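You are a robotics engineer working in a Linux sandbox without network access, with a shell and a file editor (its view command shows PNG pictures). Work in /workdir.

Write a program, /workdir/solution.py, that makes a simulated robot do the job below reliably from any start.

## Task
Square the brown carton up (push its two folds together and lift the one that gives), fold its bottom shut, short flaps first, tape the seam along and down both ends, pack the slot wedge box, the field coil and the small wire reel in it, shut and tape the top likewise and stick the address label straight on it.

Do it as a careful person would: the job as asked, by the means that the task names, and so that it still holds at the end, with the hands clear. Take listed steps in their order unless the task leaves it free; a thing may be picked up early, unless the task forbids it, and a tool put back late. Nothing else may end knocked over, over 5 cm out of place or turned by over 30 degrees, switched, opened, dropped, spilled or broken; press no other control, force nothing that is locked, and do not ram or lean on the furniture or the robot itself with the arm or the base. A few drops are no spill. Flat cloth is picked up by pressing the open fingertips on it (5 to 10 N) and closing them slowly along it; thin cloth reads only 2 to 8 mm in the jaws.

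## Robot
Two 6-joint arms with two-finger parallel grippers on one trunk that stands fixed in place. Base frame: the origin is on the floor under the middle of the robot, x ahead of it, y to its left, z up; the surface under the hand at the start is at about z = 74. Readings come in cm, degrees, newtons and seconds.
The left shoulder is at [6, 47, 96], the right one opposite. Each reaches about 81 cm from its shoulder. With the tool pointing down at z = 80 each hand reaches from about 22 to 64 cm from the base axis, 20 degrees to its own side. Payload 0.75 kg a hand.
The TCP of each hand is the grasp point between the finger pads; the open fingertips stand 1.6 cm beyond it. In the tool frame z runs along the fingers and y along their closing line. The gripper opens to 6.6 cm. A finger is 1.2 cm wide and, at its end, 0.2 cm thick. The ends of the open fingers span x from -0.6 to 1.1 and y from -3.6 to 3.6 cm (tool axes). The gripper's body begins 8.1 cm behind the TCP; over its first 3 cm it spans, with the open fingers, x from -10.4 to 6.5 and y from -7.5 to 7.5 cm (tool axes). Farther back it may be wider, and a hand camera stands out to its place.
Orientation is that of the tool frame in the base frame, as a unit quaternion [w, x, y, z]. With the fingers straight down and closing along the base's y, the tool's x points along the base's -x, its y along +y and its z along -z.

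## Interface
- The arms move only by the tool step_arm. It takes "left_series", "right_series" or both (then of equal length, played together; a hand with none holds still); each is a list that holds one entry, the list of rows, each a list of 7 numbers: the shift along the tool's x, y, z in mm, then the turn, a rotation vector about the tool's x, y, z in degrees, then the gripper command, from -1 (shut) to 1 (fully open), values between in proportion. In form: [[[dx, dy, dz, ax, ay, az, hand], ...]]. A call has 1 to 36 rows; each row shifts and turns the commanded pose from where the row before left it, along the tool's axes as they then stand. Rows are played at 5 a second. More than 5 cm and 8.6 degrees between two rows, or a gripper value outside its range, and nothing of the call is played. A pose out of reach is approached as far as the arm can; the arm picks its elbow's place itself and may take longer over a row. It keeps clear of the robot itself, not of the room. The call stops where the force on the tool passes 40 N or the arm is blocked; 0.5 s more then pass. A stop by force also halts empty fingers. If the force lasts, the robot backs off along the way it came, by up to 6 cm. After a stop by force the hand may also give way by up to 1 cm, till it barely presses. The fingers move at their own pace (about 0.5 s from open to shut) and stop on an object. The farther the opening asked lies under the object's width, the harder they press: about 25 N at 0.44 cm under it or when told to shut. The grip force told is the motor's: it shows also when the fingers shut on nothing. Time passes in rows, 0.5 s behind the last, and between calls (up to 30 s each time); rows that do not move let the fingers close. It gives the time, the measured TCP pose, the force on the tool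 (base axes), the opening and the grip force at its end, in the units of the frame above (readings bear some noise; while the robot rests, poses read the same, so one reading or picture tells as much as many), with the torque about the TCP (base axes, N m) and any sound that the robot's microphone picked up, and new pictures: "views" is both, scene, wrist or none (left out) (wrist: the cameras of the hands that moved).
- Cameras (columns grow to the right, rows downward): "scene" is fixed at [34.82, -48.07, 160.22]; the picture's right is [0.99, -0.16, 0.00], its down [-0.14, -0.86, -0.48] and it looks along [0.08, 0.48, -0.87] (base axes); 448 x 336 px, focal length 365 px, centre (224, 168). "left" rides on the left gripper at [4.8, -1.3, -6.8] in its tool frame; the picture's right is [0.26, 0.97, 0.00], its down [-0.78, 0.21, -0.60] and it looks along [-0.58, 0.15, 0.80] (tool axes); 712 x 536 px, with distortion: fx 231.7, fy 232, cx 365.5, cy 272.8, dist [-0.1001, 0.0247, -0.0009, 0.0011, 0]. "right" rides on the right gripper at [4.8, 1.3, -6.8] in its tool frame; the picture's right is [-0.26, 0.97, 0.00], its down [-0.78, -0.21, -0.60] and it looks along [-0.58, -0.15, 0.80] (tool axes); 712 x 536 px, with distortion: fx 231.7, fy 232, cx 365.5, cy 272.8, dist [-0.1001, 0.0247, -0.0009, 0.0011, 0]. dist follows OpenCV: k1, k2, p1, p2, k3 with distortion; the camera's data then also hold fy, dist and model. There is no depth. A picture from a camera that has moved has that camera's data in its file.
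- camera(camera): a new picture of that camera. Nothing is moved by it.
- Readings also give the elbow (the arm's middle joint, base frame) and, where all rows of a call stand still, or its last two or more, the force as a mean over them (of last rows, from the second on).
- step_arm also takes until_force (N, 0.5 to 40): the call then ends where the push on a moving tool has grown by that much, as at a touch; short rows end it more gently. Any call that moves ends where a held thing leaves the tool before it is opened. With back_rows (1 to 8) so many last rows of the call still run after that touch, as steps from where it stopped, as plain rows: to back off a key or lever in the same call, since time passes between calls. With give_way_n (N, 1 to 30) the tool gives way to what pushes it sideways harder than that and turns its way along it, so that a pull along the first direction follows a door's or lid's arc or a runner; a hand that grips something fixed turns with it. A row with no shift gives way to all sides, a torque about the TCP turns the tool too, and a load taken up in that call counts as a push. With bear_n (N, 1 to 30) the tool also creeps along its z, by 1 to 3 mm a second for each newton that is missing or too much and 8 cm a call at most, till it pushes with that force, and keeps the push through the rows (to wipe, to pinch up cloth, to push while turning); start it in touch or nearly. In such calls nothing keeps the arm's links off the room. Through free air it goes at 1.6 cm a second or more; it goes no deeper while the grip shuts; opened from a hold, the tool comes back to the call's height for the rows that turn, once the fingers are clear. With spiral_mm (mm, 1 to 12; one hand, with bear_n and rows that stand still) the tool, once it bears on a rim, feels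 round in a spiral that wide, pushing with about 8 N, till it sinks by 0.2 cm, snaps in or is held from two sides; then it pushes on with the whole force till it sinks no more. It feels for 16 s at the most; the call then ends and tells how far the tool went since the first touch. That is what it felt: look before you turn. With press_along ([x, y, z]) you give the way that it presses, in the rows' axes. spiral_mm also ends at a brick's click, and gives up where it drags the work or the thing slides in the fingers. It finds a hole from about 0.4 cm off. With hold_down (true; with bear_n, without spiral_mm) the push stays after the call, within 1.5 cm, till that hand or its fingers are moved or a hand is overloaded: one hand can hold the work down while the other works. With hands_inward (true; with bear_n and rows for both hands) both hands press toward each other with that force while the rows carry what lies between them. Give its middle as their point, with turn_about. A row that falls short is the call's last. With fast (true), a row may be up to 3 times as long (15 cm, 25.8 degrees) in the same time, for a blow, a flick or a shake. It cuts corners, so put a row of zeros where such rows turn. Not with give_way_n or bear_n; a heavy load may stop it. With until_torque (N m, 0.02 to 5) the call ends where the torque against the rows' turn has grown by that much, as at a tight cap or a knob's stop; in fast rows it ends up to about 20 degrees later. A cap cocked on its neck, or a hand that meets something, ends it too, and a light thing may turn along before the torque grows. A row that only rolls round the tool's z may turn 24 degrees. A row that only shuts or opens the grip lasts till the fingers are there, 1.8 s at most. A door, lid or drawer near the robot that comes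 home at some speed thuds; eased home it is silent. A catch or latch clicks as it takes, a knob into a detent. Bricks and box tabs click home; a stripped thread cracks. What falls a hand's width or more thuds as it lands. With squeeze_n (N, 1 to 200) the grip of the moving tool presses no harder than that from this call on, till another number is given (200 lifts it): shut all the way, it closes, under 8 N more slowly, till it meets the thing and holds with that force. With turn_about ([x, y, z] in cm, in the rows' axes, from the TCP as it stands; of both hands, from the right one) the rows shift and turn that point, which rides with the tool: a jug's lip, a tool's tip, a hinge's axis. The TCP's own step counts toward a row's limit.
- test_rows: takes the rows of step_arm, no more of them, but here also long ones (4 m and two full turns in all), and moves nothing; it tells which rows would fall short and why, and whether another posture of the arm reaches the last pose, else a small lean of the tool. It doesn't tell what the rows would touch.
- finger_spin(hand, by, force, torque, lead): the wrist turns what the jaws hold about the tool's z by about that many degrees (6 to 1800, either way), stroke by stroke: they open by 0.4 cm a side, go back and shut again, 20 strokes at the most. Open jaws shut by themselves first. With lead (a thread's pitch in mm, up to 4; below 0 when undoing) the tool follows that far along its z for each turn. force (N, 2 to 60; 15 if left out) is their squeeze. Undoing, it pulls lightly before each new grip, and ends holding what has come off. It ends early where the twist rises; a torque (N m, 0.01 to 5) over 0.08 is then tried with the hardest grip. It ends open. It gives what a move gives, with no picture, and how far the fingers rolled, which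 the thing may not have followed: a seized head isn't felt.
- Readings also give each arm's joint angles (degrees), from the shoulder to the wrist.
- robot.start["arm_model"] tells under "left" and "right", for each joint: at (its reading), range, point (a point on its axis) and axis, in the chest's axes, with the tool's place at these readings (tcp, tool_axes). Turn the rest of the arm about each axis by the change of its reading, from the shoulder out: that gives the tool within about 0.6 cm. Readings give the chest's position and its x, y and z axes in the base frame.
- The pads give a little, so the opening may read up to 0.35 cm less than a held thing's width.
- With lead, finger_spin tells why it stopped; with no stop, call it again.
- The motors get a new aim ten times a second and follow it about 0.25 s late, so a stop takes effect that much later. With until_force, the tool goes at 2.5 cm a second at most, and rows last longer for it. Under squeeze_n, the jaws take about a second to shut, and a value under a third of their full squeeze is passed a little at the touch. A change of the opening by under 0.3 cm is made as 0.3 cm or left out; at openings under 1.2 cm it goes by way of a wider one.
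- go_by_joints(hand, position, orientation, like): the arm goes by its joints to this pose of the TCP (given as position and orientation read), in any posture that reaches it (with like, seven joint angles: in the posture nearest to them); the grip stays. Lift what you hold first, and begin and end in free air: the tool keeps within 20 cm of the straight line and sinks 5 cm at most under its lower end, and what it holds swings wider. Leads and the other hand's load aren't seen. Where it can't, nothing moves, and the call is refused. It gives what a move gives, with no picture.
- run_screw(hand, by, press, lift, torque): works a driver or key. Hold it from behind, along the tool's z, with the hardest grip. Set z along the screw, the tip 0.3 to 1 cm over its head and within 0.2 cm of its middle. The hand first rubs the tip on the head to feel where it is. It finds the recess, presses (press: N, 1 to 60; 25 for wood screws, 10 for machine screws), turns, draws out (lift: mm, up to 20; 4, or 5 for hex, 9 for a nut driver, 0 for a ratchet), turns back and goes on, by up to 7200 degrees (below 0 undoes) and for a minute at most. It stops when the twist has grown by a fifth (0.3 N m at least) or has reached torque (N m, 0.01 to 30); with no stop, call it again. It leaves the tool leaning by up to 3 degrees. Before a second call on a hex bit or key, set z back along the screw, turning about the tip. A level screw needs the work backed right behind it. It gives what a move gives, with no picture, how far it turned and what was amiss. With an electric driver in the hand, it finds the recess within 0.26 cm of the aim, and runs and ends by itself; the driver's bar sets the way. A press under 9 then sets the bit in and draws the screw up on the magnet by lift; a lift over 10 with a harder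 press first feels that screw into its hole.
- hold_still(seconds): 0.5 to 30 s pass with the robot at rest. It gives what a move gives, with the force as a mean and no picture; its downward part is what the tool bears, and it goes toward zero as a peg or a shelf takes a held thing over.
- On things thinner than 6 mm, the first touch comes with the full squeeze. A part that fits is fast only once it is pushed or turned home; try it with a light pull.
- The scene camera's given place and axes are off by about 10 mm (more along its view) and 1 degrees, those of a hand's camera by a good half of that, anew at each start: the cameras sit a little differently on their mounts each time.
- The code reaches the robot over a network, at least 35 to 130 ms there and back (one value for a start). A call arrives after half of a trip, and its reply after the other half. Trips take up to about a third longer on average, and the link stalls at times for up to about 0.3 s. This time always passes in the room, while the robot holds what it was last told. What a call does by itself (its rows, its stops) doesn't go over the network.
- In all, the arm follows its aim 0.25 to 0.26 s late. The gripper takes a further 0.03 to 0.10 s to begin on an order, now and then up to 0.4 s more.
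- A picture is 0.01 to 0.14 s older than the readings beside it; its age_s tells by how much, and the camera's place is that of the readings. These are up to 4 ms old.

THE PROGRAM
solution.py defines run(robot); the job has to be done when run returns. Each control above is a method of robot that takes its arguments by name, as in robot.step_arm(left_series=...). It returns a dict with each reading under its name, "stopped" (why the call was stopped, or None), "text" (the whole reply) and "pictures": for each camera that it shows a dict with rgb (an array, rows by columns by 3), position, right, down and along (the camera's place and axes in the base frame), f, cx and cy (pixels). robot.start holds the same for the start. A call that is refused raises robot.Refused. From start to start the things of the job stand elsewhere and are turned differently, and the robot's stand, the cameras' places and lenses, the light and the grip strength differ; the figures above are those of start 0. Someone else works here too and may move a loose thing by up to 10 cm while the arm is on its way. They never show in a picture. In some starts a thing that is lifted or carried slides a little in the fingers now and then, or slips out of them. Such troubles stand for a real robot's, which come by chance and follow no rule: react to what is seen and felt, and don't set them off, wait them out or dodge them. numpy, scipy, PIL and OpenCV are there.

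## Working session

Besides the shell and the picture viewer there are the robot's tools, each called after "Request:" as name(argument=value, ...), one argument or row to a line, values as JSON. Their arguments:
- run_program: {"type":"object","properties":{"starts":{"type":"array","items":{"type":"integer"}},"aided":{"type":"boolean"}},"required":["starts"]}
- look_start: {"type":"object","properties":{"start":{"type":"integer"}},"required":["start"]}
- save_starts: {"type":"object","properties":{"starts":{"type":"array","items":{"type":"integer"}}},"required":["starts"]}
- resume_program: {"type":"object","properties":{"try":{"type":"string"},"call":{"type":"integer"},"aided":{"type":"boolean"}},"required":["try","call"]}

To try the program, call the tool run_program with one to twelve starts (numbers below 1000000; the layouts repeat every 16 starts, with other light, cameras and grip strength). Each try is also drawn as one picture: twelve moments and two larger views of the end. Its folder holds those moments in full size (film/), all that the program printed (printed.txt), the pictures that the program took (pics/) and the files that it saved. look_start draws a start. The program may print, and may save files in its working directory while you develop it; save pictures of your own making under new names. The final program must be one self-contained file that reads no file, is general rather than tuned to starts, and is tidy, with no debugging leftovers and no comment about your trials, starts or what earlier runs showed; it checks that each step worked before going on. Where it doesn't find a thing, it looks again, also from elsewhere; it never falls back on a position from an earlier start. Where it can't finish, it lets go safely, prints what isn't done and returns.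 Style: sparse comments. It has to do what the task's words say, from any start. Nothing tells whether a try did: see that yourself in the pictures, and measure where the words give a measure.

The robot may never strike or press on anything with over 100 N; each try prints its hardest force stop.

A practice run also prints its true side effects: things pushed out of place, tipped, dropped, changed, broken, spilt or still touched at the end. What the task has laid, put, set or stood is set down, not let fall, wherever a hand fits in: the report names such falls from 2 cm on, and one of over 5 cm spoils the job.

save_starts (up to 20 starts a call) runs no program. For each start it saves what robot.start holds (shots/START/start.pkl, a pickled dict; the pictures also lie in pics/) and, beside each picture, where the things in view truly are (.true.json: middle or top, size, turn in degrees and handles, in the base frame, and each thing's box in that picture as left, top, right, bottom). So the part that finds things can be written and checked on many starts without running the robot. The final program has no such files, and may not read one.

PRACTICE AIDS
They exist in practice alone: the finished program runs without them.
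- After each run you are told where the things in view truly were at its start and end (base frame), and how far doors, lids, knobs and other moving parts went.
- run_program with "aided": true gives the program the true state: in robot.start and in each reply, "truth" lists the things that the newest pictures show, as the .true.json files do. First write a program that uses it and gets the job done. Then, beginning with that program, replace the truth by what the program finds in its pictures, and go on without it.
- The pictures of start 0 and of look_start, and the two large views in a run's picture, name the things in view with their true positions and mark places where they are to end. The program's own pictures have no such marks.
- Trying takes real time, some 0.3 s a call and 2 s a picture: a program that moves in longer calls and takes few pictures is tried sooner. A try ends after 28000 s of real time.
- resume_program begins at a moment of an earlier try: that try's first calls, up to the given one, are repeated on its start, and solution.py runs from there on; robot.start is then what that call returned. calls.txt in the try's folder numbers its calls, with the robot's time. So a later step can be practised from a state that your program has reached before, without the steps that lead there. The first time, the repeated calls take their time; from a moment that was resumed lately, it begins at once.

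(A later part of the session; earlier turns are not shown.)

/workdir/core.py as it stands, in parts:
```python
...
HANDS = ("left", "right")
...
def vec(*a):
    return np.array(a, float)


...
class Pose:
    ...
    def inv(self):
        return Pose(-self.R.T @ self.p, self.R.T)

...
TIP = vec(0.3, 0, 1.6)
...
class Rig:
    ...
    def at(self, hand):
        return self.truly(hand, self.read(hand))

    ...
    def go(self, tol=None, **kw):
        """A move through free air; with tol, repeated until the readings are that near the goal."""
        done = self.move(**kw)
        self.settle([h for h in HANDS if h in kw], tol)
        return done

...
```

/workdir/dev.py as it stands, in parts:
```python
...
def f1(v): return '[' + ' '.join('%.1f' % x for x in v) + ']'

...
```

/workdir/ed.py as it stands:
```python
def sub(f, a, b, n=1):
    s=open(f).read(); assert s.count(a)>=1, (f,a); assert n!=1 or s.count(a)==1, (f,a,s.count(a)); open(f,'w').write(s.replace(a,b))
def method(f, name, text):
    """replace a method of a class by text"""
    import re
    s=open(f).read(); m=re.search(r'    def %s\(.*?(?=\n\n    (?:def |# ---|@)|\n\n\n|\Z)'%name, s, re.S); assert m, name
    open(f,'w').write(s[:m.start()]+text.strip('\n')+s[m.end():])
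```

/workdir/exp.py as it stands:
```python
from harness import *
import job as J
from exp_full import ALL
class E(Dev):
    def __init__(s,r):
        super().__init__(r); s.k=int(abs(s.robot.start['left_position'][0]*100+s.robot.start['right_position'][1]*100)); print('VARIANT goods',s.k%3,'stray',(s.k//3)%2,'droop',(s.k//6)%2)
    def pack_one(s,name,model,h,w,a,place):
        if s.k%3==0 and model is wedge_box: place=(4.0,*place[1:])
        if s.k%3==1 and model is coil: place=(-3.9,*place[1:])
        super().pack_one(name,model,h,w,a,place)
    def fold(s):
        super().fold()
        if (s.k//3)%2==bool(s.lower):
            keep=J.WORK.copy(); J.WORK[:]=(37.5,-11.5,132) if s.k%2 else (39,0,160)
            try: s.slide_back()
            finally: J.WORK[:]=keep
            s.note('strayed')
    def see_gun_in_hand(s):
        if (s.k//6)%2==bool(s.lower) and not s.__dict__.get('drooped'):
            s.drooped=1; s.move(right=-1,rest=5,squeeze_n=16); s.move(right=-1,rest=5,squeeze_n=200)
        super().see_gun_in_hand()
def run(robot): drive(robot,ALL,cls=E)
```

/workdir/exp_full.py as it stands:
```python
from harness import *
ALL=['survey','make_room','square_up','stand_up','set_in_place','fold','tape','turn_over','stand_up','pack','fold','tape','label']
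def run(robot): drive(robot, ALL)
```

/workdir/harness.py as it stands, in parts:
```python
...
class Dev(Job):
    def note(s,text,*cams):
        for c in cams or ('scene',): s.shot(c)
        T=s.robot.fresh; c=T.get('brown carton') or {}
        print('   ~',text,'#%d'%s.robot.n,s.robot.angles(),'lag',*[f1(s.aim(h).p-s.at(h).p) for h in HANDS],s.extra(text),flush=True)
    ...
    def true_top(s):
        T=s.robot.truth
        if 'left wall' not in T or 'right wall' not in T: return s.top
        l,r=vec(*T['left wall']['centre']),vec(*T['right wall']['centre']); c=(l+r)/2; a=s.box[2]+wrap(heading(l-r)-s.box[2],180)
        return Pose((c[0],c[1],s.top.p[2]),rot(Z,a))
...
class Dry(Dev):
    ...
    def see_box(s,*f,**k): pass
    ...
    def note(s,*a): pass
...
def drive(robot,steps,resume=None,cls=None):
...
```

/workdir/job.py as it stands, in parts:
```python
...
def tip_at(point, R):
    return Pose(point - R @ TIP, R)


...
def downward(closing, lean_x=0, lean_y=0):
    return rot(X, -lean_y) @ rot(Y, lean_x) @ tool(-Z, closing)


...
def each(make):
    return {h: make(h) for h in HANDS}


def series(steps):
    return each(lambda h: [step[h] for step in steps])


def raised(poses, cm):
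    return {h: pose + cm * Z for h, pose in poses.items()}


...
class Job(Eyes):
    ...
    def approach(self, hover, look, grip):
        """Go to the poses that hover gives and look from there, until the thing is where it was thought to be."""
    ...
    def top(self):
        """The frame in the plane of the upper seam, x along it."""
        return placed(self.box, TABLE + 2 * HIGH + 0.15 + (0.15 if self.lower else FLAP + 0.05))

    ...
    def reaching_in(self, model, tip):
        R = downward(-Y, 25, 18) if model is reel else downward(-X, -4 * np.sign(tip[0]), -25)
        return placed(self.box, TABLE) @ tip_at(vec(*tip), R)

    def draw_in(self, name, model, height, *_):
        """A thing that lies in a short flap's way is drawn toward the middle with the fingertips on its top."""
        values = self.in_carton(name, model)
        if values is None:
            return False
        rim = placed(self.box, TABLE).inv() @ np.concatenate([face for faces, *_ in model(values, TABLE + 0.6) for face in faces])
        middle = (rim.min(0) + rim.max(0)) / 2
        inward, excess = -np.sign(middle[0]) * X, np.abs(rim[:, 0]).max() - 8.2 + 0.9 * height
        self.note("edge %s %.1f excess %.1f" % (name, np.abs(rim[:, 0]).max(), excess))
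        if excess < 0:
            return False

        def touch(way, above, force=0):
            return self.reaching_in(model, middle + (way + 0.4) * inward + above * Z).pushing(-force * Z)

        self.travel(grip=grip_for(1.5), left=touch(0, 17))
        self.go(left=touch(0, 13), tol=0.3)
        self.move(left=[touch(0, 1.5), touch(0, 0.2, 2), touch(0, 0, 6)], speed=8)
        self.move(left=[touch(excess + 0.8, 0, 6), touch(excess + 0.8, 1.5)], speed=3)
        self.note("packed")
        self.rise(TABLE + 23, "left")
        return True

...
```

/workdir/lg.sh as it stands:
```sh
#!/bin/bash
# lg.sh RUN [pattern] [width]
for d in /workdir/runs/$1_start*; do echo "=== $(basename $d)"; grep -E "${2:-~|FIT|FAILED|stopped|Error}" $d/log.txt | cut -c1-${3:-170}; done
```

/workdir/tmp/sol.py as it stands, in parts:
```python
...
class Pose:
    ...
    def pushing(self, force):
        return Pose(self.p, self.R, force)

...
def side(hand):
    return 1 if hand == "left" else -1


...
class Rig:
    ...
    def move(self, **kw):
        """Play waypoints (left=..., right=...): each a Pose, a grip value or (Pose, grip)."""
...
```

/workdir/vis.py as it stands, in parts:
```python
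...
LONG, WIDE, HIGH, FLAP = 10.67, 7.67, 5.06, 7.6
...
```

```bash
cd /workdir; ./lg.sh 091 "VARIANT|FAILED|strayed" 150 | paste -s | sed 's/===/\n/g' | cut -c1-330; echo; sed -n '/~ long/,$p' runs/091_start203/log.txt | cut -c1-215 | head -48
```

```text
 091_start200	VARIANT goods 1 stray 0 droop 0	FAILED fold the carton could not be set in place 	
 091_start201	VARIANT goods 1 stray 1 droop 1	   ~ strayed #333 batf=45.4 frtf=45.2 letf=88.4 ritf=88.4 | carton [42.7 6.7 79.2] yaw -20 tilt 90 pe gun [54.4 -37.3 76.9] yaw 89 tilt 0 lag [0.0 0.0	
 091_start202	VARIANT goods 1 stray 0 droop 1	   ~ strayed #126 babf=45 frbf=45.3 | carton [29.6 -14.8 86.6] yaw -48 tilt 90 lag [0.0 0.0 0.0] [0.0 0.0 0.0] 	FAILED tape the carton could not be set in place 	
 091_start203	VARIANT goods 0 stray 0 droop 1	   ~ strayed #108 babf=45.4 frbf=45.7 | carton [37.0 -7.7 86.6] yaw -20 tilt 90 lag [0.0 0.0 0.0] [0.0 0.0 0.0] 	FAILED tape the carton could not be set in place 	
 091_start204	VARIANT goods 1 stray 1 droop 0	   ~ strayed #347 batf=45.8 frtf=45.2 letf=90.1 ritf=90.1 | carton [41.8 6.7 79.2] yaw -20 tilt 90 pe gun [55.0 -37.3 76.9] yaw 94 tilt 0 lag [0.0 0.0	
 091_start205	VARIANT goods 0 stray 1 droop 1	FAILED pack the field coil did not go into the carton 	
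 091_start206	VARIANT goods 0 stray 1 droop 0	FAILED fold the carton could not be set in place 	
 091_start207	VARIANT goods 0 stray 0 droop 1	   ~ strayed #108 babf=45.5 frbf=45.8 | carton [38.1 -7.4 86.6] yaw -20 tilt 90 lag [0.0 0.0 0.0] [0.0 0.0 0.0] 	FAILED tape the carton could not be set in place 	
 091_start208	VARIANT goods 1 stray 0 droop 1	   ~ strayed #117 babf=45.1 frbf=45.3 | carton [30.2 -15.1 86.6] yaw -48 tilt 90 lag [0.0 0.0 0.0] [0.0 0.0 0.0] 	FAILED tape the carton could not be set in place 	
 091_start209	VARIANT goods 2 stray 0 droop 1	   ~ strayed #109 babf=45 frbf=45.6 | carton [36.6 -7.7 86.6] yaw -20 tilt 90 lag [0.0 0.0 0.0] [0.0 0.0 0.0] 	FAILED tape the carton could not be set in place 	
 091_start210	VARIANT goods 0 stray 1 droop 1	FAILED pack the field coil did not go into the carton 	
 091_start211	VARIANT goods 1 stray 0 droop 1	   ~ strayed #116 babf=45.4 frbf=45.6 | carton [29.5 -14.3 86.6] yaw -48 tilt 90 lag [0.0 0.0 0.0] [0.0 0.0 0.0] 	FAILED tape the carton could not be set in place 

   ~ long #93 batf=5.9 frtf=-3.9 | carton [32.8 -11.2 86.6] yaw -31 tilt 90 lag [-1.6 -1.0 -0.6] [-0.0 0.1 -0.6] 
#94 mv t=126.0 | L[43.5 4.5 102.5] F[1 -2 -5] w6.5 | R[29.8 -16.4 103.0] F[6 9 1] w6.5
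   FIT box [95, 96, 97] [36.4 -5.2 148.9 2.5 90.0 46.6 90.0 45.5] grade 0.95 [[382, 392], [177, 204], [208, 212]] surprise 4 TRUE [36.6 -5.3 148.9] babf=45.5 frbf=45.8 
#98 mv t=129.9 | L[42.8 4.5 100.3] F[20 -15 4] w6.5 | R[30.1 -15.3 100.6] F[-0 1 5] w6.5
   FIT box [99, 100, 101] [36.3 -5.2 148.9 2.6 90.0 46.5 90.0 45.3] grade 0.96 [[383, 393], [172, 187], [197, 205]] surprise 3 TRUE [36.6 -5.3 148.9] babf=45.5 frbf=45.8 
#102 mv t=132.0 | L[42.2 3.5 91.8] F[2 -1 4] w6.5 | R[30.9 -14.1 91.8] F[1 2 6] w6.5
#103 mv t=136.3 | L[43.1 10.0 91.1] F[13 -8 -4] w6.5 | R[35.7 -10.0 91.6] F[10 9 -2] w6.5
#104 mv t=137.7 | L[43.7 11.2 100.2] F[2 -1 -6] w6.5 | R[35.3 -11.3 100.7] F[0 0 -8] w6.5
   FIT box [105, 106, 107] [39.8 -0.5 159.9 3.0 90.0 45.5 90.0 45.5] grade 0.96 [[392, 406], [155, 172], [209, 211]] surprise 3 TRUE [40.0 -0.6 159.7] babf=45.4 frbf=45.7 
   ~ strayed #108 babf=45.4 frbf=45.7 | carton [37.0 -7.7 86.6] yaw -20 tilt 90 lag [0.0 0.0 0.0] [0.0 0.0 0.0] 
   cpu 2.1 == checkpoint fold call 108
>> tape
#109 mv t=141.4 | L[44.2 10.6 100.7] F[-13 8 -5] w6.5 | R[35.9 -11.7 100.6] F[-9 -7 -4] w6.5
   FIT box [110, 111, 112] [39.7 -0.5 159.9 2.9 90.0 46.2 90.0 45.5] grade 0.96 [[391, 402], [170, 193], [205, 207]] surprise 2 TRUE [40.0 -0.6 159.7] babf=45.4 frbf=45.7 
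#113 mv t=143.4 | L[43.7 9.3 91.5] F[2 -1 4] w6.5 | R[36.2 -10.2 91.7] F[1 1 4] w6.5
#114 mv t=147.7 | L[41.8 3.1 91.1] F[13 -10 -2] w6.5 | R[29.9 -14.1 92.0] F[6 10 -1] w6.5
#115 mv t=149.2 | L[42.5 4.1 100.2] F[-7 5 -5] w6.5 | R[29.3 -15.5 101.0] F[0 0 -6] w6.5
   FIT box [116, 117, 118] [38.2 -7.6 147.3 2.7 90.0 46.0 90.0 45.0] grade 0.96 [[391, 400], [152, 176], [209, 210]] surprise 1 TRUE [38.4 -7.6 147.2] babf=45.3 frbf=45.6 
#119 mv t=152.8 | L[44.9 2.0 100.6] F[-6 5 -1] w6.5 | R[31.9 -17.4 100.8] F[-6 -6 -3] w6.5
   FIT box [120, 121, 122] [38.1 -7.6 147.2 2.8 90.0 46.9 90.0 45.3] grade 0.95 [[393, 404], [158, 178], [203, 214]] surprise 1 TRUE [38.4 -7.6 147.2] babf=45.3 frbf=45.6 
#123 mv t=154.7 | L[44.1 0.9 91.4] F[-1 1 3] w6.5 | R[32.5 -16.2 91.8] F[1 2 5] w6.5
#124 mv t=158.5 | L[41.8 3.2 90.6] F[16 -13 -2] w6.5 | R[29.9 -14.0 92.0] F[7 9 -2] w6.5
#125 mv t=160.0 | L[42.6 4.2 99.7] F[-3 2 -5] w6.5 | R[29.3 -15.5 101.0] F[0 -0 -8] w6.5
   FIT box [126, 127, 128] [38.2 -7.6 147.1 2.7 90.0 45.9 90.0 45.1] grade 0.94 [[388, 400], [154, 184], [209, 211]] surprise 1 TRUE [38.5 -7.7 146.8] babf=45.3 frbf=45.6 
#129 mv t=163.7 | L[45.0 2.0 100.9] F[-18 14 -6] w6.5 | R[31.9 -17.3 100.7] F[-6 -4 -3] w6.5
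   FIT box [130, 131, 132] [38.2 -7.6 147.0 2.8 90.0 46.0 90.0 45.2] grade 0.94 [[390, 403], [157, 181], [203, 215]] surprise 1 TRUE [38.5 -7.7 146.8] babf=45.3 frbf=45.6 
#133 mv t=165.9 | L[44.2 0.8 91.2] F[-10 8 1] w6.5 | R[32.6 -16.2 91.9] F[1 1 5] w6.5
#134 mv t=169.5 | L[41.8 3.4 90.9] F[16 -14 -2] w6.5 | R[29.9 -14.0 92.0] F[6 9 -3] w6.5
#135 mv t=170.9 | L[42.6 4.2 100.0] F[-4 2 -6] w6.5 | R[29.1 -15.3 101.0] F[-0 0 -7] w6.5
   FIT box [136, 137, 138] [38.3 -7.6 147.1 2.7 90.0 45.8 90.0 44.9] grade 0.94 [[393, 405], [153, 184], [205, 207]] surprise 1 TRUE [38.5 -7.7 146.8] babf=45.3 frbf=45.6 
#139 mv t=174.5 | L[45.2 1.9 100.2] F[11 -9 3] w6.5 | R[32.0 -17.5 100.7] F[-6 -6 -4] w6.5
   FIT box [140, 141, 142] [38.3 -7.6 147.0 2.9 90.0 45.9 90.0 44.9] grade 0.95 [[390, 403], [167, 183], [203, 216]] surprise 1 TRUE [38.5 -7.7 146.8] babf=45.3 frbf=45.6 
#143 mv t=176.5 | L[44.2 0.9 91.8] F[1 -1 4] w6.5 | R[32.6 -16.2 91.8] F[2 1 5] w6.5
#144 mv t=180.1 | L[41.8 3.2 90.8] F[16 -14 -3] w6.5 | R[30.1 -14.0 91.9] F[7 10 -2] w6.5
#145 mv t=181.5 | L[42.6 4.1 100.1] F[-5 4 -5] w6.5 | R[29.2 -15.3 101.0] F[1 0 -6] w6.5
   FIT box [146, 147, 148] [38.4 -7.5 147.3 2.7 90.0 45.9 90.0 45.0] grade 0.94 [[391, 404], [152, 185], [210, 212]] surprise 1 TRUE [38.6 -7.6 147.1] babf=45.2 frbf=45.6 
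FAILED tape the carton could not be set in place 
```

```bash
cd /workdir; for s in 201 204 206 205 210; do echo "=== $s"; sed -n '/>> pack2/,/>> fold2/p' runs/091_start$s/log.txt | grep -E "~ (release|packed|edge)|FIT box \[[0-9]+\] |stopped" | sed -E 's/\| carton.*lag/lag/' | cut -c1-200; done; for s in 201 204; do sed -n '/>> label/,$p' runs/091_start$s/log.txt | grep -E "~ (pressed|reared|done)|meet|stopped|FAILED" | sed -E 's/batf.*lag/lag/' | cut -c1-220;  grep -E "FIT box \[[0-9]+, [0-9]+, [0-9]+\] \[(\S+ ){5}\S+\]" runs/091_start$s/log.txt | cut -c1-100; done
```

```text
=== 201
   ~ release #229 batf=-15.9 frtf=-14.4 lag [-0.2 -0.1 -0.1] [-0.1 -0.0 -0.0] GOODS slot  [2.3 2.3 2.1]/3 field [10.7 -44.9 2.1]/0 small [6.7 -36.1 2.4]/0
   ~ release #250 batf=-15.9 frtf=-14.4 lag [-0.3 0.4 -1.2] [-0.1 -0.0 0.0] GOODS slot  [2.2 2.3 2.0]/7 field [-4.3 4.1 3.4]/8 small [7.5 -35.8 2.4]/0
   ~ release #271 batf=-15.9 frtf=-14.4 lag [-0.3 0.0 -1.0] [-0.1 -0.0 0.0] GOODS slot  [2.1 2.3 2.0]/7 field [-4.4 4.1 2.2]/0 small [-1.6 -3.4 3.9]/18
   FIT box [276] [32.8 -6.9 233.7 0.0] grade 0.65 [[32, 49]] surprise 0 TRUE slot wedg [32.7 -6.9] -126
   ~ packed #278 batf=-15.9 frtf=-14.4 lag [0.0 0.0 0.0] [-0.1 -0.0 0.0] GOODS slot  [2.2 2.4 2.0]/7 field [-4.4 4.1 2.2]/0 small [-1.7 -4.1 2.4]/6
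   ~ edge the slot wedge box 4.3 excess -1.2 #279 batf=-15.9 frtf=-14.4 lag [0.0 0.0 0.0] [-0.1 -0.0 0.0] 
   FIT box [276] [37.3 -11.9 62.6 0.0] grade 0.82 [[31, 38]] surprise 0 TRUE field coi [37.2 -12.0] -119
   ~ packed #280 batf=-15.9 frtf=-14.4 lag [0.0 0.0 0.0] [-0.1 -0.0 0.0] GOODS slot  [2.2 2.4 2.0]/7 field [-4.4 4.1 2.2]/0 small [-1.7 -4.1 2.4]/6
   ~ edge the field coil 6.8 excess 1.4 #281 batf=-15.9 frtf=-14.4 lag [0.0 0.0 0.0] [-0.1 -0.0 0.0] 
   ~ packed #286 batf=-15.9 lag [0.5 -0.3 0.9] [-0.1 -0.0 0.0] GOODS slot  [2.3 2.3 2.0]/7 field [-3.1 4.3 2.2]/9 small [-1.7 -4.1 2.4]/6
   FIT box [290] [32.7 -6.9 234.1 0.0] grade 0.62 [[30, 48]] surprise 0 TRUE slot wedg [32.7 -6.8] -125
   ~ packed #292 batf=-15.9 frtf=-14.4 lag [0.0 0.0 0.0] [-0.1 -0.0 0.0] GOODS slot  [2.3 2.3 2.0]/7 field [-3.1 4.3 2.2]/9 small [-1.7 -4.1 2.4]/6
   ~ edge the slot wedge box 4.4 excess -1.1 #293 batf=-15.9 frtf=-14.4 lag [0.0 0.0 0.0] [-0.1 -0.0 0.0] 
   FIT box [290] [35.9 -11.1 66.2 0.0] grade 0.84 [[32, 38]] surprise 0 TRUE field coi [36.0 -11.4] -116
   ~ packed #294 batf=-15.9 frtf=-14.4 lag [0.0 0.0 0.0] [-0.1 -0.0 0.0] GOODS slot  [2.3 2.3 2.0]/7 field [-3.1 4.3 2.2]/9 small [-1.7 -4.1 2.4]/6
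   ~ edge the field coil 5.2 excess -0.1 #295 batf=-15.9 frtf=-14.4 lag [0.0 0.0 0.0] [-0.1 -0.0 0.0] 
   FIT box [290] [39.6 -3.6 154.3 0.0] grade 0.52 [[26, 50]] surprise 0 TRUE small wir [39.6 -3.7] -46
   ~ packed #296 batf=-15.9 frtf=-14.4 lag [0.0 0.0 0.0] [-0.1 -0.0 0.0] GOODS slot  [2.3 2.3 2.0]/7 field [-3.1 4.3 2.2]/9 small [-1.7 -4.1 2.4]/6
   ~ edge the small wire reel 4.3 excess -0.5 #297 batf=-15.9 frtf=-14.4 lag [0.0 0.0 0.0] [-0.1 -0.0 0.0] 
=== 204
   ~ release #226 batf=-16.2 frtf=-18.6 lag [0.1 0.0 -0.6] [-0.1 -0.1 -0.1] GOODS slot  [2.9 2.6 2.6]/3 field [12.0 -46.8 2.1]/0 small [5.2 -39.9 2.4]/0
   ~ release #246 batf=-16.2 frtf=-18.6 lag [-0.3 0.1 -1.2] [-0.1 -0.0 0.0] GOODS slot  [2.6 2.6 2.1]/8 field [-3.9 3.7 3.4]/5 small [5.7 -39.9 2.4]/0
   ~ release #265 batf=-16.2 frtf=-18.6 lag [-0.3 0.2 -1.0] [-0.1 -0.0 0.1] GOODS slot  [2.6 2.7 2.1]/8 field [-4.1 3.7 2.2]/0 small [-1.6 -3.3 3.9]/18
   FIT box [270] [31.6 -6.9 234.8 0.0] grade 0.78 [[42, 54]] surprise 0 TRUE slot wedg [31.1 -6.9] -125
   ~ packed #272 batf=-16.2 frtf=-18.6 lag [0.0 0.0 0.0] [-0.1 -0.0 0.1] GOODS slot  [2.6 2.7 2.1]/8 field [-4.1 3.7 2.2]/0 small [-1.2 -4.0 2.4]/5
   ~ edge the slot wedge box 4.6 excess -0.9 #273 batf=-16.2 frtf=-18.6 lag [0.0 0.0 0.0] [-0.1 -0.0 0.1] 
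   FIT box [270] [36.7 -11.1 59.2 0.0] grade 0.87 [[33, 38]] surprise 0 TRUE field coi [36.2 -11.4] -120
   ~ packed #274 batf=-16.2 frtf=-18.6 lag [0.0 0.0 0.0] [-0.1 -0.0 0.1] GOODS slot  [2.6 2.7 2.1]/8 field [-4.1 3.7 2.2]/0 small [-1.2 -4.0 2.4]/5
   ~ edge the field coil 6.3 excess 1.0 #275 batf=-16.2 frtf=-18.6 lag [0.0 0.0 0.0] [-0.1 -0.0 0.1] 
   ~ packed #280 batf=-16.2 frtf=-18.6 lag [0.3 -0.0 0.9] [-0.1 -0.0 0.1] GOODS slot  [2.7 2.7 2.1]/8 field [-3.5 3.7 2.2]/0 small [-1.1 -3.9 2.4]/5
   FIT box [284] [31.6 -6.8 234.5 0.0] grade 0.72 [[36, 50]] surprise 0 TRUE slot wedg [31.1 -6.9] -125
   ~ packed #286 batf=-16.2 frtf=-18.6 lag [0.0 0.0 0.0] [-0.1 -0.0 0.1] GOODS slot  [2.7 2.7 2.1]/8 field [-3.5 3.7 2.2]/0 small [-1.1 -3.9 2.4]/5
   ~ edge the slot wedge box 4.7 excess -0.8 #287 batf=-16.2 frtf=-18.6 lag [0.0 0.0 0.0] [-0.1 -0.0 0.1] 
   FIT box [284] [36.2 -10.8 56.5 0.0] grade 0.84 [[32, 38]] surprise 0 TRUE field coi [35.8 -11.1] -122
   ~ packed #288 batf=-16.2 frtf=-18.6 lag [0.0 0.0 0.0] [-0.1 -0.0 0.1] GOODS slot  [2.7 2.7 2.1]/8 field [-3.5 3.7 2.2]/0 small [-1.1 -3.9 2.4]/5
   ~ edge the field coil 5.8 excess 0.4 #289 batf=-16.2 frtf=-18.6 lag [0.0 0.0 0.0] [-0.1 -0.0 0.1] 
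   ~ packed #295 batf=-16.2 frtf=-18.6 lag [0.3 -0.2 0.6] [-0.2 -0.0 0.1] GOODS slot  [2.7 2.7 2.1]/8 field [-3.6 3.7 2.2]/0 small [-1.1 -3.9 2.4]/5
   FIT box [299] [31.6 -6.8 234.9 0.0] grade 0.78 [[42, 54]] surprise 0 TRUE slot wedg [31.1 -6.9] -125
   ~ packed #301 batf=-16.2 frtf=-18.6 lag [0.0 0.0 0.0] [-0.2 -0.0 0.1] GOODS slot  [2.7 2.7 2.1]/8 field [-3.6 3.7 2.2]/0 small [-1.1 -3.9 2.4]/5
   ~ edge the slot wedge box 4.7 excess -0.8 #302 batf=-16.2 frtf=-18.6 lag [0.0 0.0 0.0] [-0.2 -0.0 0.1] 
   FIT box [299] [36.2 -10.8 58.7 0.0] grade 1.00 [[38, 38]] surprise 0 TRUE field coi [35.8 -11.2] -121
   ~ packed #303 batf=-16.2 frtf=-18.6 lag [0.0 0.0 0.0] [-0.2 -0.0 0.1] GOODS slot  [2.7 2.7 2.1]/8 field [-3.6 3.7 2.2]/0 small [-1.1 -3.9 2.4]/5
   ~ edge the field coil 5.8 excess 0.4 #304 batf=-16.2 frtf=-18.6 lag [0.0 0.0 0.0] [-0.2 -0.0 0.1] 
   ~ packed #309 batf=-16.2 frtf=-18.6 lag [-0.1 0.2 0.1] [-0.2 -0.0 0.1] GOODS slot  [2.6 2.8 2.1]/8 field [-3.7 3.8 2.2]/0 small [-1.1 -3.9 2.4]/5
=== 206
   ~ release #223 batf=-16 frtf=-15.9 lag [-0.3 -0.1 -0.0] [-0.1 -0.1 -0.1] GOODS slot  [3.6 2.1 2.2]/3 field [7.8 -44.6 2.1]/0 small [4.8 -35.2 2.4]/0
   ~ release #242 batf=-16 frtf=-15.9 lag [-0.1 -0.1 -0.1] [-0.1 -0.1 -0.1] GOODS slot  [3.7 2.2 2.1]/0 field [-2.5 3.4 2.3]/3 small [4.7 -35.2 2.4]/0
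   ~ release #263 batf=-16 frtf=-15.9 lag [-0.2 0.1 -0.8] [-0.1 -0.1 -0.0] GOODS slot  [3.7 2.2 2.1]/0 field [-2.4 3.4 2.1]/8 small [-1.9 -3.6 3.9]/19
   FIT box [268] [30.2 -4.7 234.6 0.0] grade 0.85 [[62, 73]] surprise 0 TRUE slot wedg [30.8 -4.8] -125
   ~ packed #270 batf=-16 frtf=-15.9 lag [0.0 0.0 0.0] [-0.1 -0.1 -0.0] GOODS slot  [3.8 2.2 2.1]/0 field [-2.4 3.4 2.1]/8 small [-1.1 -4.4 2.4]/5
   ~ edge the slot wedge box 5.9 excess 0.4 #271 batf=-16 frtf=-15.9 lag [0.0 0.0 0.0] [-0.1 -0.1 -0.0] 
   ~ packed #276 batf=-16 frtf=-15.9 lag [-0.1 -0.2 0.6] [-0.1 -0.1 -0.0] GOODS slot  [2.7 2.4 2.1]/9 field [-2.4 3.4 2.1]/8 small [-1.1 -4.4 2.4]/5
   FIT box [280] [31.3 -5.4 235.8 0.0] grade 0.69 [[41, 59]] surprise 0 TRUE slot wedg [31.6 -5.5] -124
   ~ packed #282 batf=-16 frtf=-15.9 lag [0.0 0.0 0.0] [-0.1 -0.1 -0.0] GOODS slot  [2.7 2.4 2.1]/9 field [-2.4 3.4 2.1]/8 small [-1.1 -4.4 2.4]/5
   ~ edge the slot wedge box 4.5 excess -1.0 #283 batf=-16 frtf=-15.9 lag [0.0 0.0 0.0] [-0.1 -0.1 -0.0] 
   FIT box [280] [34.8 -8.7 58.1 0.0] grade 1.00 [[38, 38]] surprise 0 TRUE field coi [35.3 -9.2] -121
   ~ packed #284 batf=-16 frtf=-15.9 lag [0.0 0.0 0.0] [-0.1 -0.1 -0.0] GOODS slot  [2.7 2.4 2.1]/9 field [-2.4 3.4 2.1]/8 small [-1.1 -4.4 2.4]/5
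   ~ edge the field coil 4.5 excess -0.8 #285 batf=-16 frtf=-15.9 lag [0.0 0.0 0.0] [-0.1 -0.1 -0.0] 
   FIT box [280] [38.3 -1.4 96.9 0.0] grade 0.48 [[24, 50]] surprise 0 TRUE small wir [38.5 -1.9] -56
   ~ packed #286 batf=-16 frtf=-15.9 lag [0.0 0.0 0.0] [-0.1 -0.1 -0.0] GOODS slot  [2.7 2.4 2.1]/9 field [-2.4 3.4 2.1]/8 small [-1.1 -4.4 2.4]/5
   ~ edge the small wire reel 3.9 excess -0.9 #287 batf=-16 frtf=-15.9 lag [0.0 0.0 0.0] [-0.1 -0.1 -0.0] 
=== 205
#222 mv t=313.1 | L[32.8 -6.9 83.3] F[1 -0 4] w4.1 stopped in row 10 (left hand): the force on the tool passed its limit at 42 N (the readings are from after the stop); the commanded pose is now the m
   ~ release #223 batf=-15.6 frtf=-16.7 letf=58.8 ritf=-13.4 lag [0.0 0.0 0.0] [-0.1 -0.1 -0.2] GOODS slot  [0.1 2.5 7.6]/4 field [9.6 -44.1 2.1]/0 small [2.2 -37.7 2.4]/0
   ~ release #232 batf=-15.5 frtf=-16.6 letf=84.9 ritf=-6.6 lag [-0.0 0.2 -1.3] [-0.2 -0.1 -0.2] GOODS slot  [-1.5 2.7 3.3]/15 field [4.6 -45.1 2.1]/0 small [-2.5 -38.4 2.4]/0
   ~ release #253 batf=-15.5 frtf=-16.6 letf=44.6 ritf=-6.6 lag [-0.2 0.8 -3.1] [-0.2 -0.1 -0.2] GOODS slot  [-1.6 3.0 2.0]/4 field [-3.5 4.5 5.2]/4 small [-2.5 -38.4 2.4]/0
   ~ release #261 batf=-15.5 frtf=-16.6 letf=42.8 ritf=-6.6 lag [-0.3 0.9 -3.1] [-0.1 -0.1 -0.2] GOODS slot  [-1.6 3.0 2.0]/4 field [-3.1 4.9 5.2]/4 small [-2.7 -38.9 2.4]/0
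   ~ release #269 batf=-15.5 frtf=-16.6 letf=39.1 ritf=-6.6 lag [-0.3 0.8 -3.0] [-0.1 -0.1 -0.2] GOODS slot  [-1.7 3.1 2.0]/4 field [-3.4 3.6 5.2]/4 small [-2.5 -38.9 2.4]/0
=== 210
#230 mv t=319.9 | L[31.9 -5.9 82.2] F[3 -3 4] w4.1 stopped in row 10 (left hand): the force on the tool passed its limit at 40 N (the readings are from after the stop); the commanded pose is now the m
   ~ release #231 batf=-15.3 frtf=-15.6 letf=59.7 ritf=-11.5 lag [0.0 0.0 0.0] [-0.1 -0.0 -0.1] GOODS slot  [0.1 2.3 7.4]/5 field [5.1 -42.4 2.1]/0 small [0.5 -33.8 2.4]/0
   ~ release #238 batf=-15.2 frtf=-15.6 letf=83.3 ritf=-6.5 lag [-0.1 0.5 -1.4] [-0.1 -0.0 -0.1] GOODS slot  [-1.5 2.9 3.4]/17 field [0.6 -43.4 2.1]/0 small [-3.8 -34.6 2.4]/0
   ~ release #259 batf=-15.2 frtf=-15.5 letf=41.9 ritf=-6.5 lag [-0.3 1.0 -3.0] [-0.1 -0.0 -0.1] GOODS slot  [-1.6 3.2 1.9]/5 field [-2.9 4.1 5.1]/5 small [-4.5 -34.7 2.4]/0
   ~ release #267 batf=-15.2 frtf=-15.5 letf=40 ritf=-6.5 lag [-0.3 0.9 -3.0] [-0.1 -0.0 -0.1] GOODS slot  [-1.6 3.3 1.9]/4 field [-2.9 4.9 5.1]/4 small [-4.2 -35.1 2.4]/0
   ~ release #275 batf=-15.2 frtf=-15.5 letf=38.6 ritf=-6.5 lag [-0.5 0.9 -3.0] [-0.1 -0.0 -0.1] GOODS slot  [-1.6 3.3 1.9]/4 field [-3.5 3.5 5.2]/4 small [-4.1 -35.2 2.4]/0
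   ~ pressed #437 lag [-0.2 -0.2 -0.8] [0.1 -0.1 -0.3] LABEL [-0.8 2.9 1.0] yaw 3 tilt 7 z [84.5, 86.4]
   ~ reared #446 lag [0.0 0.0 -0.5] [-0.0 -0.1 -0.4] LABEL [-0.7 2.9 0.2] yaw 3 tilt 0 z [84.5, 84.7]
   ~ done #460 lag [0.0 0.0 0.0] [0.1 0.1 -0.0] LABEL [-0.6 2.8 0.1] yaw 3 tilt 0 z [84.5, 84.5]
   FIT box [110, 111, 112] [0.2 0.1 0.2 0.4 -19.4 -1.4] grade 0.59 [[36, 80], [104, 263], [294, 392]
   FIT box [360, 361, 362] [0.1 0.1 0.2 0.6 -19.4 -0.8] grade 0.56 [[64, 146], [110, 268], [276, 384
   ~ pressed #449 lag [-0.1 -0.0 -0.8] [0.1 0.3 -0.1] LABEL [-1.0 3.4 0.8] yaw -0 tilt 0 z [84.4, 85.9]
   ~ reared #456 lag [0.2 0.1 -0.5] [0.1 0.1 -0.1] LABEL [-0.8 3.4 0.1] yaw -0 tilt 0 z [84.4, 84.5]
   ~ done #470 lag [0.0 0.0 0.0] [-0.1 -0.1 -0.4] LABEL [-0.9 3.5 0.1] yaw -0 tilt 0 z [84.5, 84.5]
   FIT box [112, 113, 114] [0.1 -0.1 -0.0 -0.5 -7.5 -0.5] grade 0.61 [[28, 83], [148, 272], [198, 26
   FIT box [372, 373, 374] [0.2 -0.0 -0.1 -1.0 -6.3 -0.6] grade 0.67 [[24, 78], [182, 272], [188, 24
```

```bash
cd /workdir; python3 - <<'EOF'
from ed import *
sub('job.py',"downward(-X, -4 * np.sign(tip[0]), -25)","downward(-X, -7 * np.sign(tip[0]), -25)")
sub('job.py','''        middle = (rim.min(0) + rim.max(0)) / 2
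''','''        middle = np.clip((rim.min(0) + rim.max(0)) / 2, (-3.1, -4, 0), (3.1, 4, 9))
''')
sub('job.py',"middle + (way + 0.4) * inward + above * Z","middle + way * inward + above * Z")
EOF
cat > e092.py <<'EOF'
from harness import *
class E(Dev):
    def test(self):
        for n,(lean,z,out,force,grip,shift) in enumerate(((32,-1.5,.1,7,1,3),(32,-1.5,-.3,12,1,3),(45,-2.5,0,9,1,-3),(32,-3,-.2,9,.3,3))):
            def walls(top, out, force=0):
                def hand(h):
                    pose = top @ tip_at(vec(0, -side(h) * (WIDE + out), z), downward(X, 0, -side(h) * lean))
                    return pose.pushing(side(h) * force * top.R[:, 1])
                return each(hand)
            print('VARIANT',lean,z,out,force,grip,shift)
            self.approach(lambda: raised(walls(self.top, 4), 9), self.see_box, grip)
            start=self.top; goal=start+shift*start.R[:,0]
            self.go(**walls(start, 2.5))
            self.move(speed=5, **series([walls(start, out, 2), walls(start, out, force)]),rest=2)
            self.note('clamped','scene','left','right'); print([f1(self.true_top().inv()@(self.at(h)@TIP)) for h in HANDS])
            self.move(speed=5, **series([walls(start+.5*Z, out, force),walls(goal+.5*Z, out, force)]),rest=2)
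            self.note('carried','scene'); print([f1(self.true_top().inv()@(self.at(h)@TIP)) for h in HANDS])
            self.move(speed=5, **series([walls(goal, out, force),walls(goal,2.5)]))
            self.go(**raised(walls(goal, 4), 9))
            self.see_box()
def run(robot): drive(robot,['test'],resume=('091_start203','fold'),cls=E)
EOF
cp e092.py exp.py; python3 dry.py 107 2>&1 | tail -5
```

```text
resume at call 108
dry ok: calls 132 rows 151
```

Request:
resume_program(
  try="091_start203",
  call=108,
  aided=true,
)

```text
start 203: the program ran to its end; ended at 190 s after 64 calls; force stops 0; side effects: none; picture: runs/092_start203/film.png
truly, at the start (base frame, cm): brown carton middle [43.0, 8.7, 74.2], turned -122.0 degrees; slot wedge box middle [41.8, 34.1, 76.1], turned -100.0 degrees; brown carton inside top [39.2, 11.0, 81.8], turned -122.0 degrees; field coil middle [51.5, 37.3, 76.2], turned -100.0 degrees; small wire reel middle [49.8, 27.6, 76.5], turned -100.0 degrees; address label middle [37.2, -32.2, 81.5], turned -101.0 degrees; packing board middle [46.5, 33.3, 74.3], turned -100.0 degrees; brown carton back bottom flap middle [27.5, 0.7, 75.1], turned to 0.0 degrees (shut 90.0, open 0.0); brown carton back wall middle [35.1, -4.1, 75.1], turned to 178.0 degrees (shut 90.0, open 0.0); brown carton left bottom flap middle [37.4, 15.7, 74.8], turned to 0.0 degrees (shut 90.0, open 0.0); brown carton back top flap middle [42.6, -8.8, 75.1], turned to 0.0 degrees (shut 90.0, open 0.0); brown carton front bottom flap middle [35.5, 13.4, 74.2], turned to 0.0 degrees (shut 90.0, open 0.0); brown carton left wall middle [44.6, 11.2, 74.8], turned to 2.0 degrees (shut 90.0, open 0.0); brown carton front top flap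 middle [50.5, 4.0, 74.2], turned to 0.0 degrees (shut 90.0, open 0.0); brown carton left top flap middle [51.8, 6.7, 74.8], turned to 0.0 degrees (shut 90.0, open 0.0); label feeder middle [40.4, -32.9, 77.7], turned -101.0 degrees
truly, at the end (base frame, cm): brown carton middle [37.0, -8.5, 86.6], turned -21.0 degrees; slot wedge box middle [41.8, 34.1, 76.1], turned -100.0 degrees; brown carton inside top [39.7, -1.3, 91.1], turned -21.0 degrees; field coil middle [51.5, 37.3, 76.2], turned -100.0 degrees; small wire reel middle [49.8, 27.6, 76.5], turned -100.0 degrees; address label middle [37.2, -32.2, 81.5], turned -101.0 degrees; brown carton front bottom flap middle [38.0, -5.9, 94.4], turned to 45.6 degrees (shut 90.0, open 0.0); brown carton back bottom flap middle [42.1, 3.1, 94.4], turned to 45.2 degrees (shut 90.0, open 0.0); brown carton back wall middle [43.1, 5.7, 86.6], turned to 92.6 degrees (shut 90.0, open 0.0); brown carton left bottom flap middle [33.6, 0.9, 91.3], turned to 91.0 degrees (shut 90.0, open 0.0); brown carton right bottom flap middle [46.5, -3.7, 91.3], turned to 89.6 degrees (shut 90.0, open 0.0); brown carton left wall middle [30.1, 2.4, 86.6], turned to 87.4 degrees (shut 90.0, open 0.0); brown carton back top flap middle [43.0, 5.6, 77.8], turned to 0.8 degrees (shut 90.0, open 0.0); brown carton front top flap middle [37.0, -8.5, 77.8], turned to 0.2 degrees (shut 90.0, open 0.0); brown carton left top flap middle [30.1, 2.4, 78.2], turned to 0.0 degrees (shut 90.0, open 0.0); label feeder middle [40.4, -32.9, 77.7], turned -101.0 degrees
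truly, parts that move: brown carton back bottom flap turns from 90 (shut) to 0 (open) degrees: 0 at the start, -1.5 to 90.3 on the way, 45.2 at the end; brown carton back wall turns from 90 (shut) to 0 (open) degrees: 178 at the start, 45 to 178 on the way, 92.6 at the end; brown carton left bottom flap turns from 90 (shut) to 0 (open) degrees: 0 at the start, -1.3 to 167.7 on the way, 91 at the end; brown carton back top flap turns from 90 (shut) to 0 (open) degrees: 0 at the start, 0 to 5.9 on the way, 0.8 at the end; brown carton front bottom flap turns from 90 (shut) to 0 (open) degrees: 0 at the start, -1.4 to 90.3 on the way, 45.6 at the end; brown carton left wall turns from 90 (shut) to 0 (open) degrees: 2 at the start, 2 to 135 on the way, 87.4 at the end; brown carton front top flap turns from 90 (shut) to 0 (open) degrees: 0 at the start, -3.9 to 0.9 on the way, 0.2 at the end; brown carton left top flap turns from 90 (shut) to 0 (open) degrees: 0 at the start, 0 to 0 on the way, 0 at the end
```

```bash
cd /workdir; cut -c1-200 runs/092*/log.txt | grep -v "^   FIT" 
```

```text
>> test
VARIANT 32 -1.5 0.1 7 1 3
#109 mv t=141.4 | L[44.2 10.5 100.8] F[-12 8 -4] w6.5 | R[35.9 -11.7 100.6] F[-9 -7 -2] w6.5
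#113 mv t=143.5 | L[43.6 9.3 91.4] F[2 -0 4] w6.5 | R[36.2 -10.2 91.8] F[2 2 5] w6.5
#114 mv t=145.3 | L[43.7 7.8 91.3] F[-6 18 1] w6.5 | R[37.2 -8.6 91.3] F[-10 -17 -0] w6.5
   ~ clamped #117 babf=45.3 frbf=45.7 | carton [37.2 -7.5 86.6] yaw -20 tilt 90 lag [-0.8 -0.8 0.1] [-0.1 0.6 0.4] 
['[-0.3 -8.6 -1.6]', '[0.0 8.5 -1.9]']
#118 mv t=147.7 | L[41.0 9.1 91.4] F[17 1 -2] w6.5 | R[34.5 -7.3 91.9] F[7 3 -2] w6.5
   ~ carried #119 babf=45.3 frbf=45.6 | carton [37.3 -7.2 86.6] yaw -20 tilt 90 lag [-0.9 -1.0 0.5] [-0.2 0.3 0.3] 
['[2.8 -8.6 -1.5]', '[2.9 8.4 -1.3]']
#120 mv t=149.2 | L[41.0 10.5 91.1] F[12 -9 -4] w6.5 | R[33.5 -9.3 91.6] F[8 11 -2] w6.5
#121 mv t=150.6 | L[41.6 11.6 100.3] F[1 -2 -7] w6.5 | R[33.0 -10.6 100.7] F[0 0 -8] w6.5
VARIANT 32 -1.5 -0.3 12 1 3
#125 mv t=154.2 | L[44.1 10.4 100.6] F[-13 9 -4] w6.5 | R[36.0 -12.0 100.6] F[-9 -8 -4] w6.5
#129 mv t=156.1 | L[43.5 9.2 91.3] F[1 0 5] w6.5 | R[36.3 -10.6 91.8] F[2 1 5] w6.5
#130 mv t=158.1 | L[44.2 7.7 91.2] F[-1 20 0] w6.5 | R[37.4 -8.5 91.2] F[-11 -23 0] w6.5
   ~ clamped #133 babf=45.3 frbf=45.6 | carton [37.3 -7.4 86.6] yaw -20 tilt 90 lag [-1.5 -1.3 0.1] [-0.1 0.6 0.6] 
['[-0.7 -8.5 -1.7]', '[0.0 8.5 -2.1]']
#134 mv t=160.5 | L[41.4 9.1 91.3] F[21 6 -1] w6.5 | R[34.7 -7.2 91.7] F[6 -4 -2] w6.5
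   ~ carried #135 babf=45.3 frbf=45.6 | carton [37.4 -7.1 86.6] yaw -20 tilt 90 lag [-1.6 -1.5 0.5] [-0.3 0.4 0.5] 
['[2.4 -8.6 -1.6]', '[2.8 8.4 -1.5]']
#136 mv t=162.0 | L[41.0 10.3 91.1] F[13 -8 -3] w6.5 | R[33.6 -9.4 91.6] F[8 11 -3] w6.5
#137 mv t=163.4 | L[41.5 11.4 100.3] F[1 -2 -6] w6.5 | R[33.0 -10.8 100.7] F[0 1 -8] w6.5
VARIANT 45 -2.5 0 9 1 -3
#141 mv t=167.0 | L[44.3 10.4 99.2] F[-9 5 -0] w6.5 | R[35.7 -12.5 99.5] F[9 8 0] w6.5
#145 mv t=168.9 | L[43.4 9.2 89.8] F[1 0 4] w6.5 | R[35.9 -11.2 90.3] F[2 1 4] w6.5
#146 mv t=170.9 | L[43.8 7.8 89.7] F[-7 20 1] w6.5 | R[37.1 -9.2 90.1] F[-11 -18 3] w6.5
   ~ clamped #149 babf=45.3 frbf=45.6 | carton [37.2 -7.7 86.6] yaw -20 tilt 90 lag [-1.0 -0.9 0.2] [-0.2 0.4 0.3] 
['[-0.3 -8.4 -2.7]', '[-0.0 8.4 -2.8]']
#150 mv t=173.3 | L[46.6 6.7 90.3] F[-10 19 1] w6.5 | R[39.9 -10.2 90.7] F[-13 -19 2] w6.5
   ~ carried #151 babf=45.3 frbf=45.6 | carton [37.2 -7.8 86.6] yaw -20 tilt 90 lag [-0.9 -1.0 0.1] [-0.1 0.4 0.2] 
['[-3.3 -8.5 -2.1]', '[-2.9 8.4 -2.2]']
#152 mv t=174.8 | L[46.8 8.4 89.3] F[15 -9 -4] w6.5 | R[38.9 -12.3 90.3] F[9 8 -4] w6.5
#153 mv t=176.2 | L[47.3 9.3 98.6] F[2 -2 -6] w6.5 | R[38.5 -13.5 99.5] F[0 1 -7] w6.5
VARIANT 32 -3 -0.2 9 0.3 3
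#157 mv t=179.8 | L[44.2 9.8 98.9] F[16 -10 1] w4.2 | R[35.8 -12.3 99.2] F[-8 -8 -3] w4.2
#161 mv t=181.8 | L[43.7 8.5 90.2] F[2 -1 5] w4.2 | R[36.2 -11.1 90.2] F[1 1 4] w4.2
#162 mv t=183.8 | L[44.1 7.3 89.8] F[-0 18 2] w4.2 | R[37.3 -9.0 89.9] F[-13 -22 1] w4.2
   ~ clamped #165 babf=45.2 frbf=45.6 | carton [37.3 -7.9 86.6] yaw -20 tilt 90 lag [-1.3 -1.2 0.0] [-0.1 0.6 0.4] 
['[-0.3 -8.9 -3.1]', '[-0.2 8.2 -3.4]']
#166 mv t=186.2 | L[41.4 8.6 89.8] F[19 2 -3] w4.2 | R[34.5 -7.6 90.4] F[4 -2 -4] w4.2
   ~ carried #167 babf=45.2 frbf=45.6 | carton [37.4 -7.7 86.6] yaw -20 tilt 90 lag [-1.4 -1.5 0.5] [-0.2 0.3 0.4] 
['[2.9 -8.9 -3.1]', '[2.8 8.1 -2.9]']
#168 mv t=187.8 | L[41.1 10.0 89.6] F[11 -9 -4] w4.2 | R[33.4 -9.8 90.2] F[8 10 -3] w4.2
#169 mv t=189.2 | L[41.7 11.0 98.8] F[1 -2 -6] w4.2 | R[33.0 -11.2 99.2] F[0 -0 -7] w4.2
   cpu 2.6 == checkpoint test call 172
```

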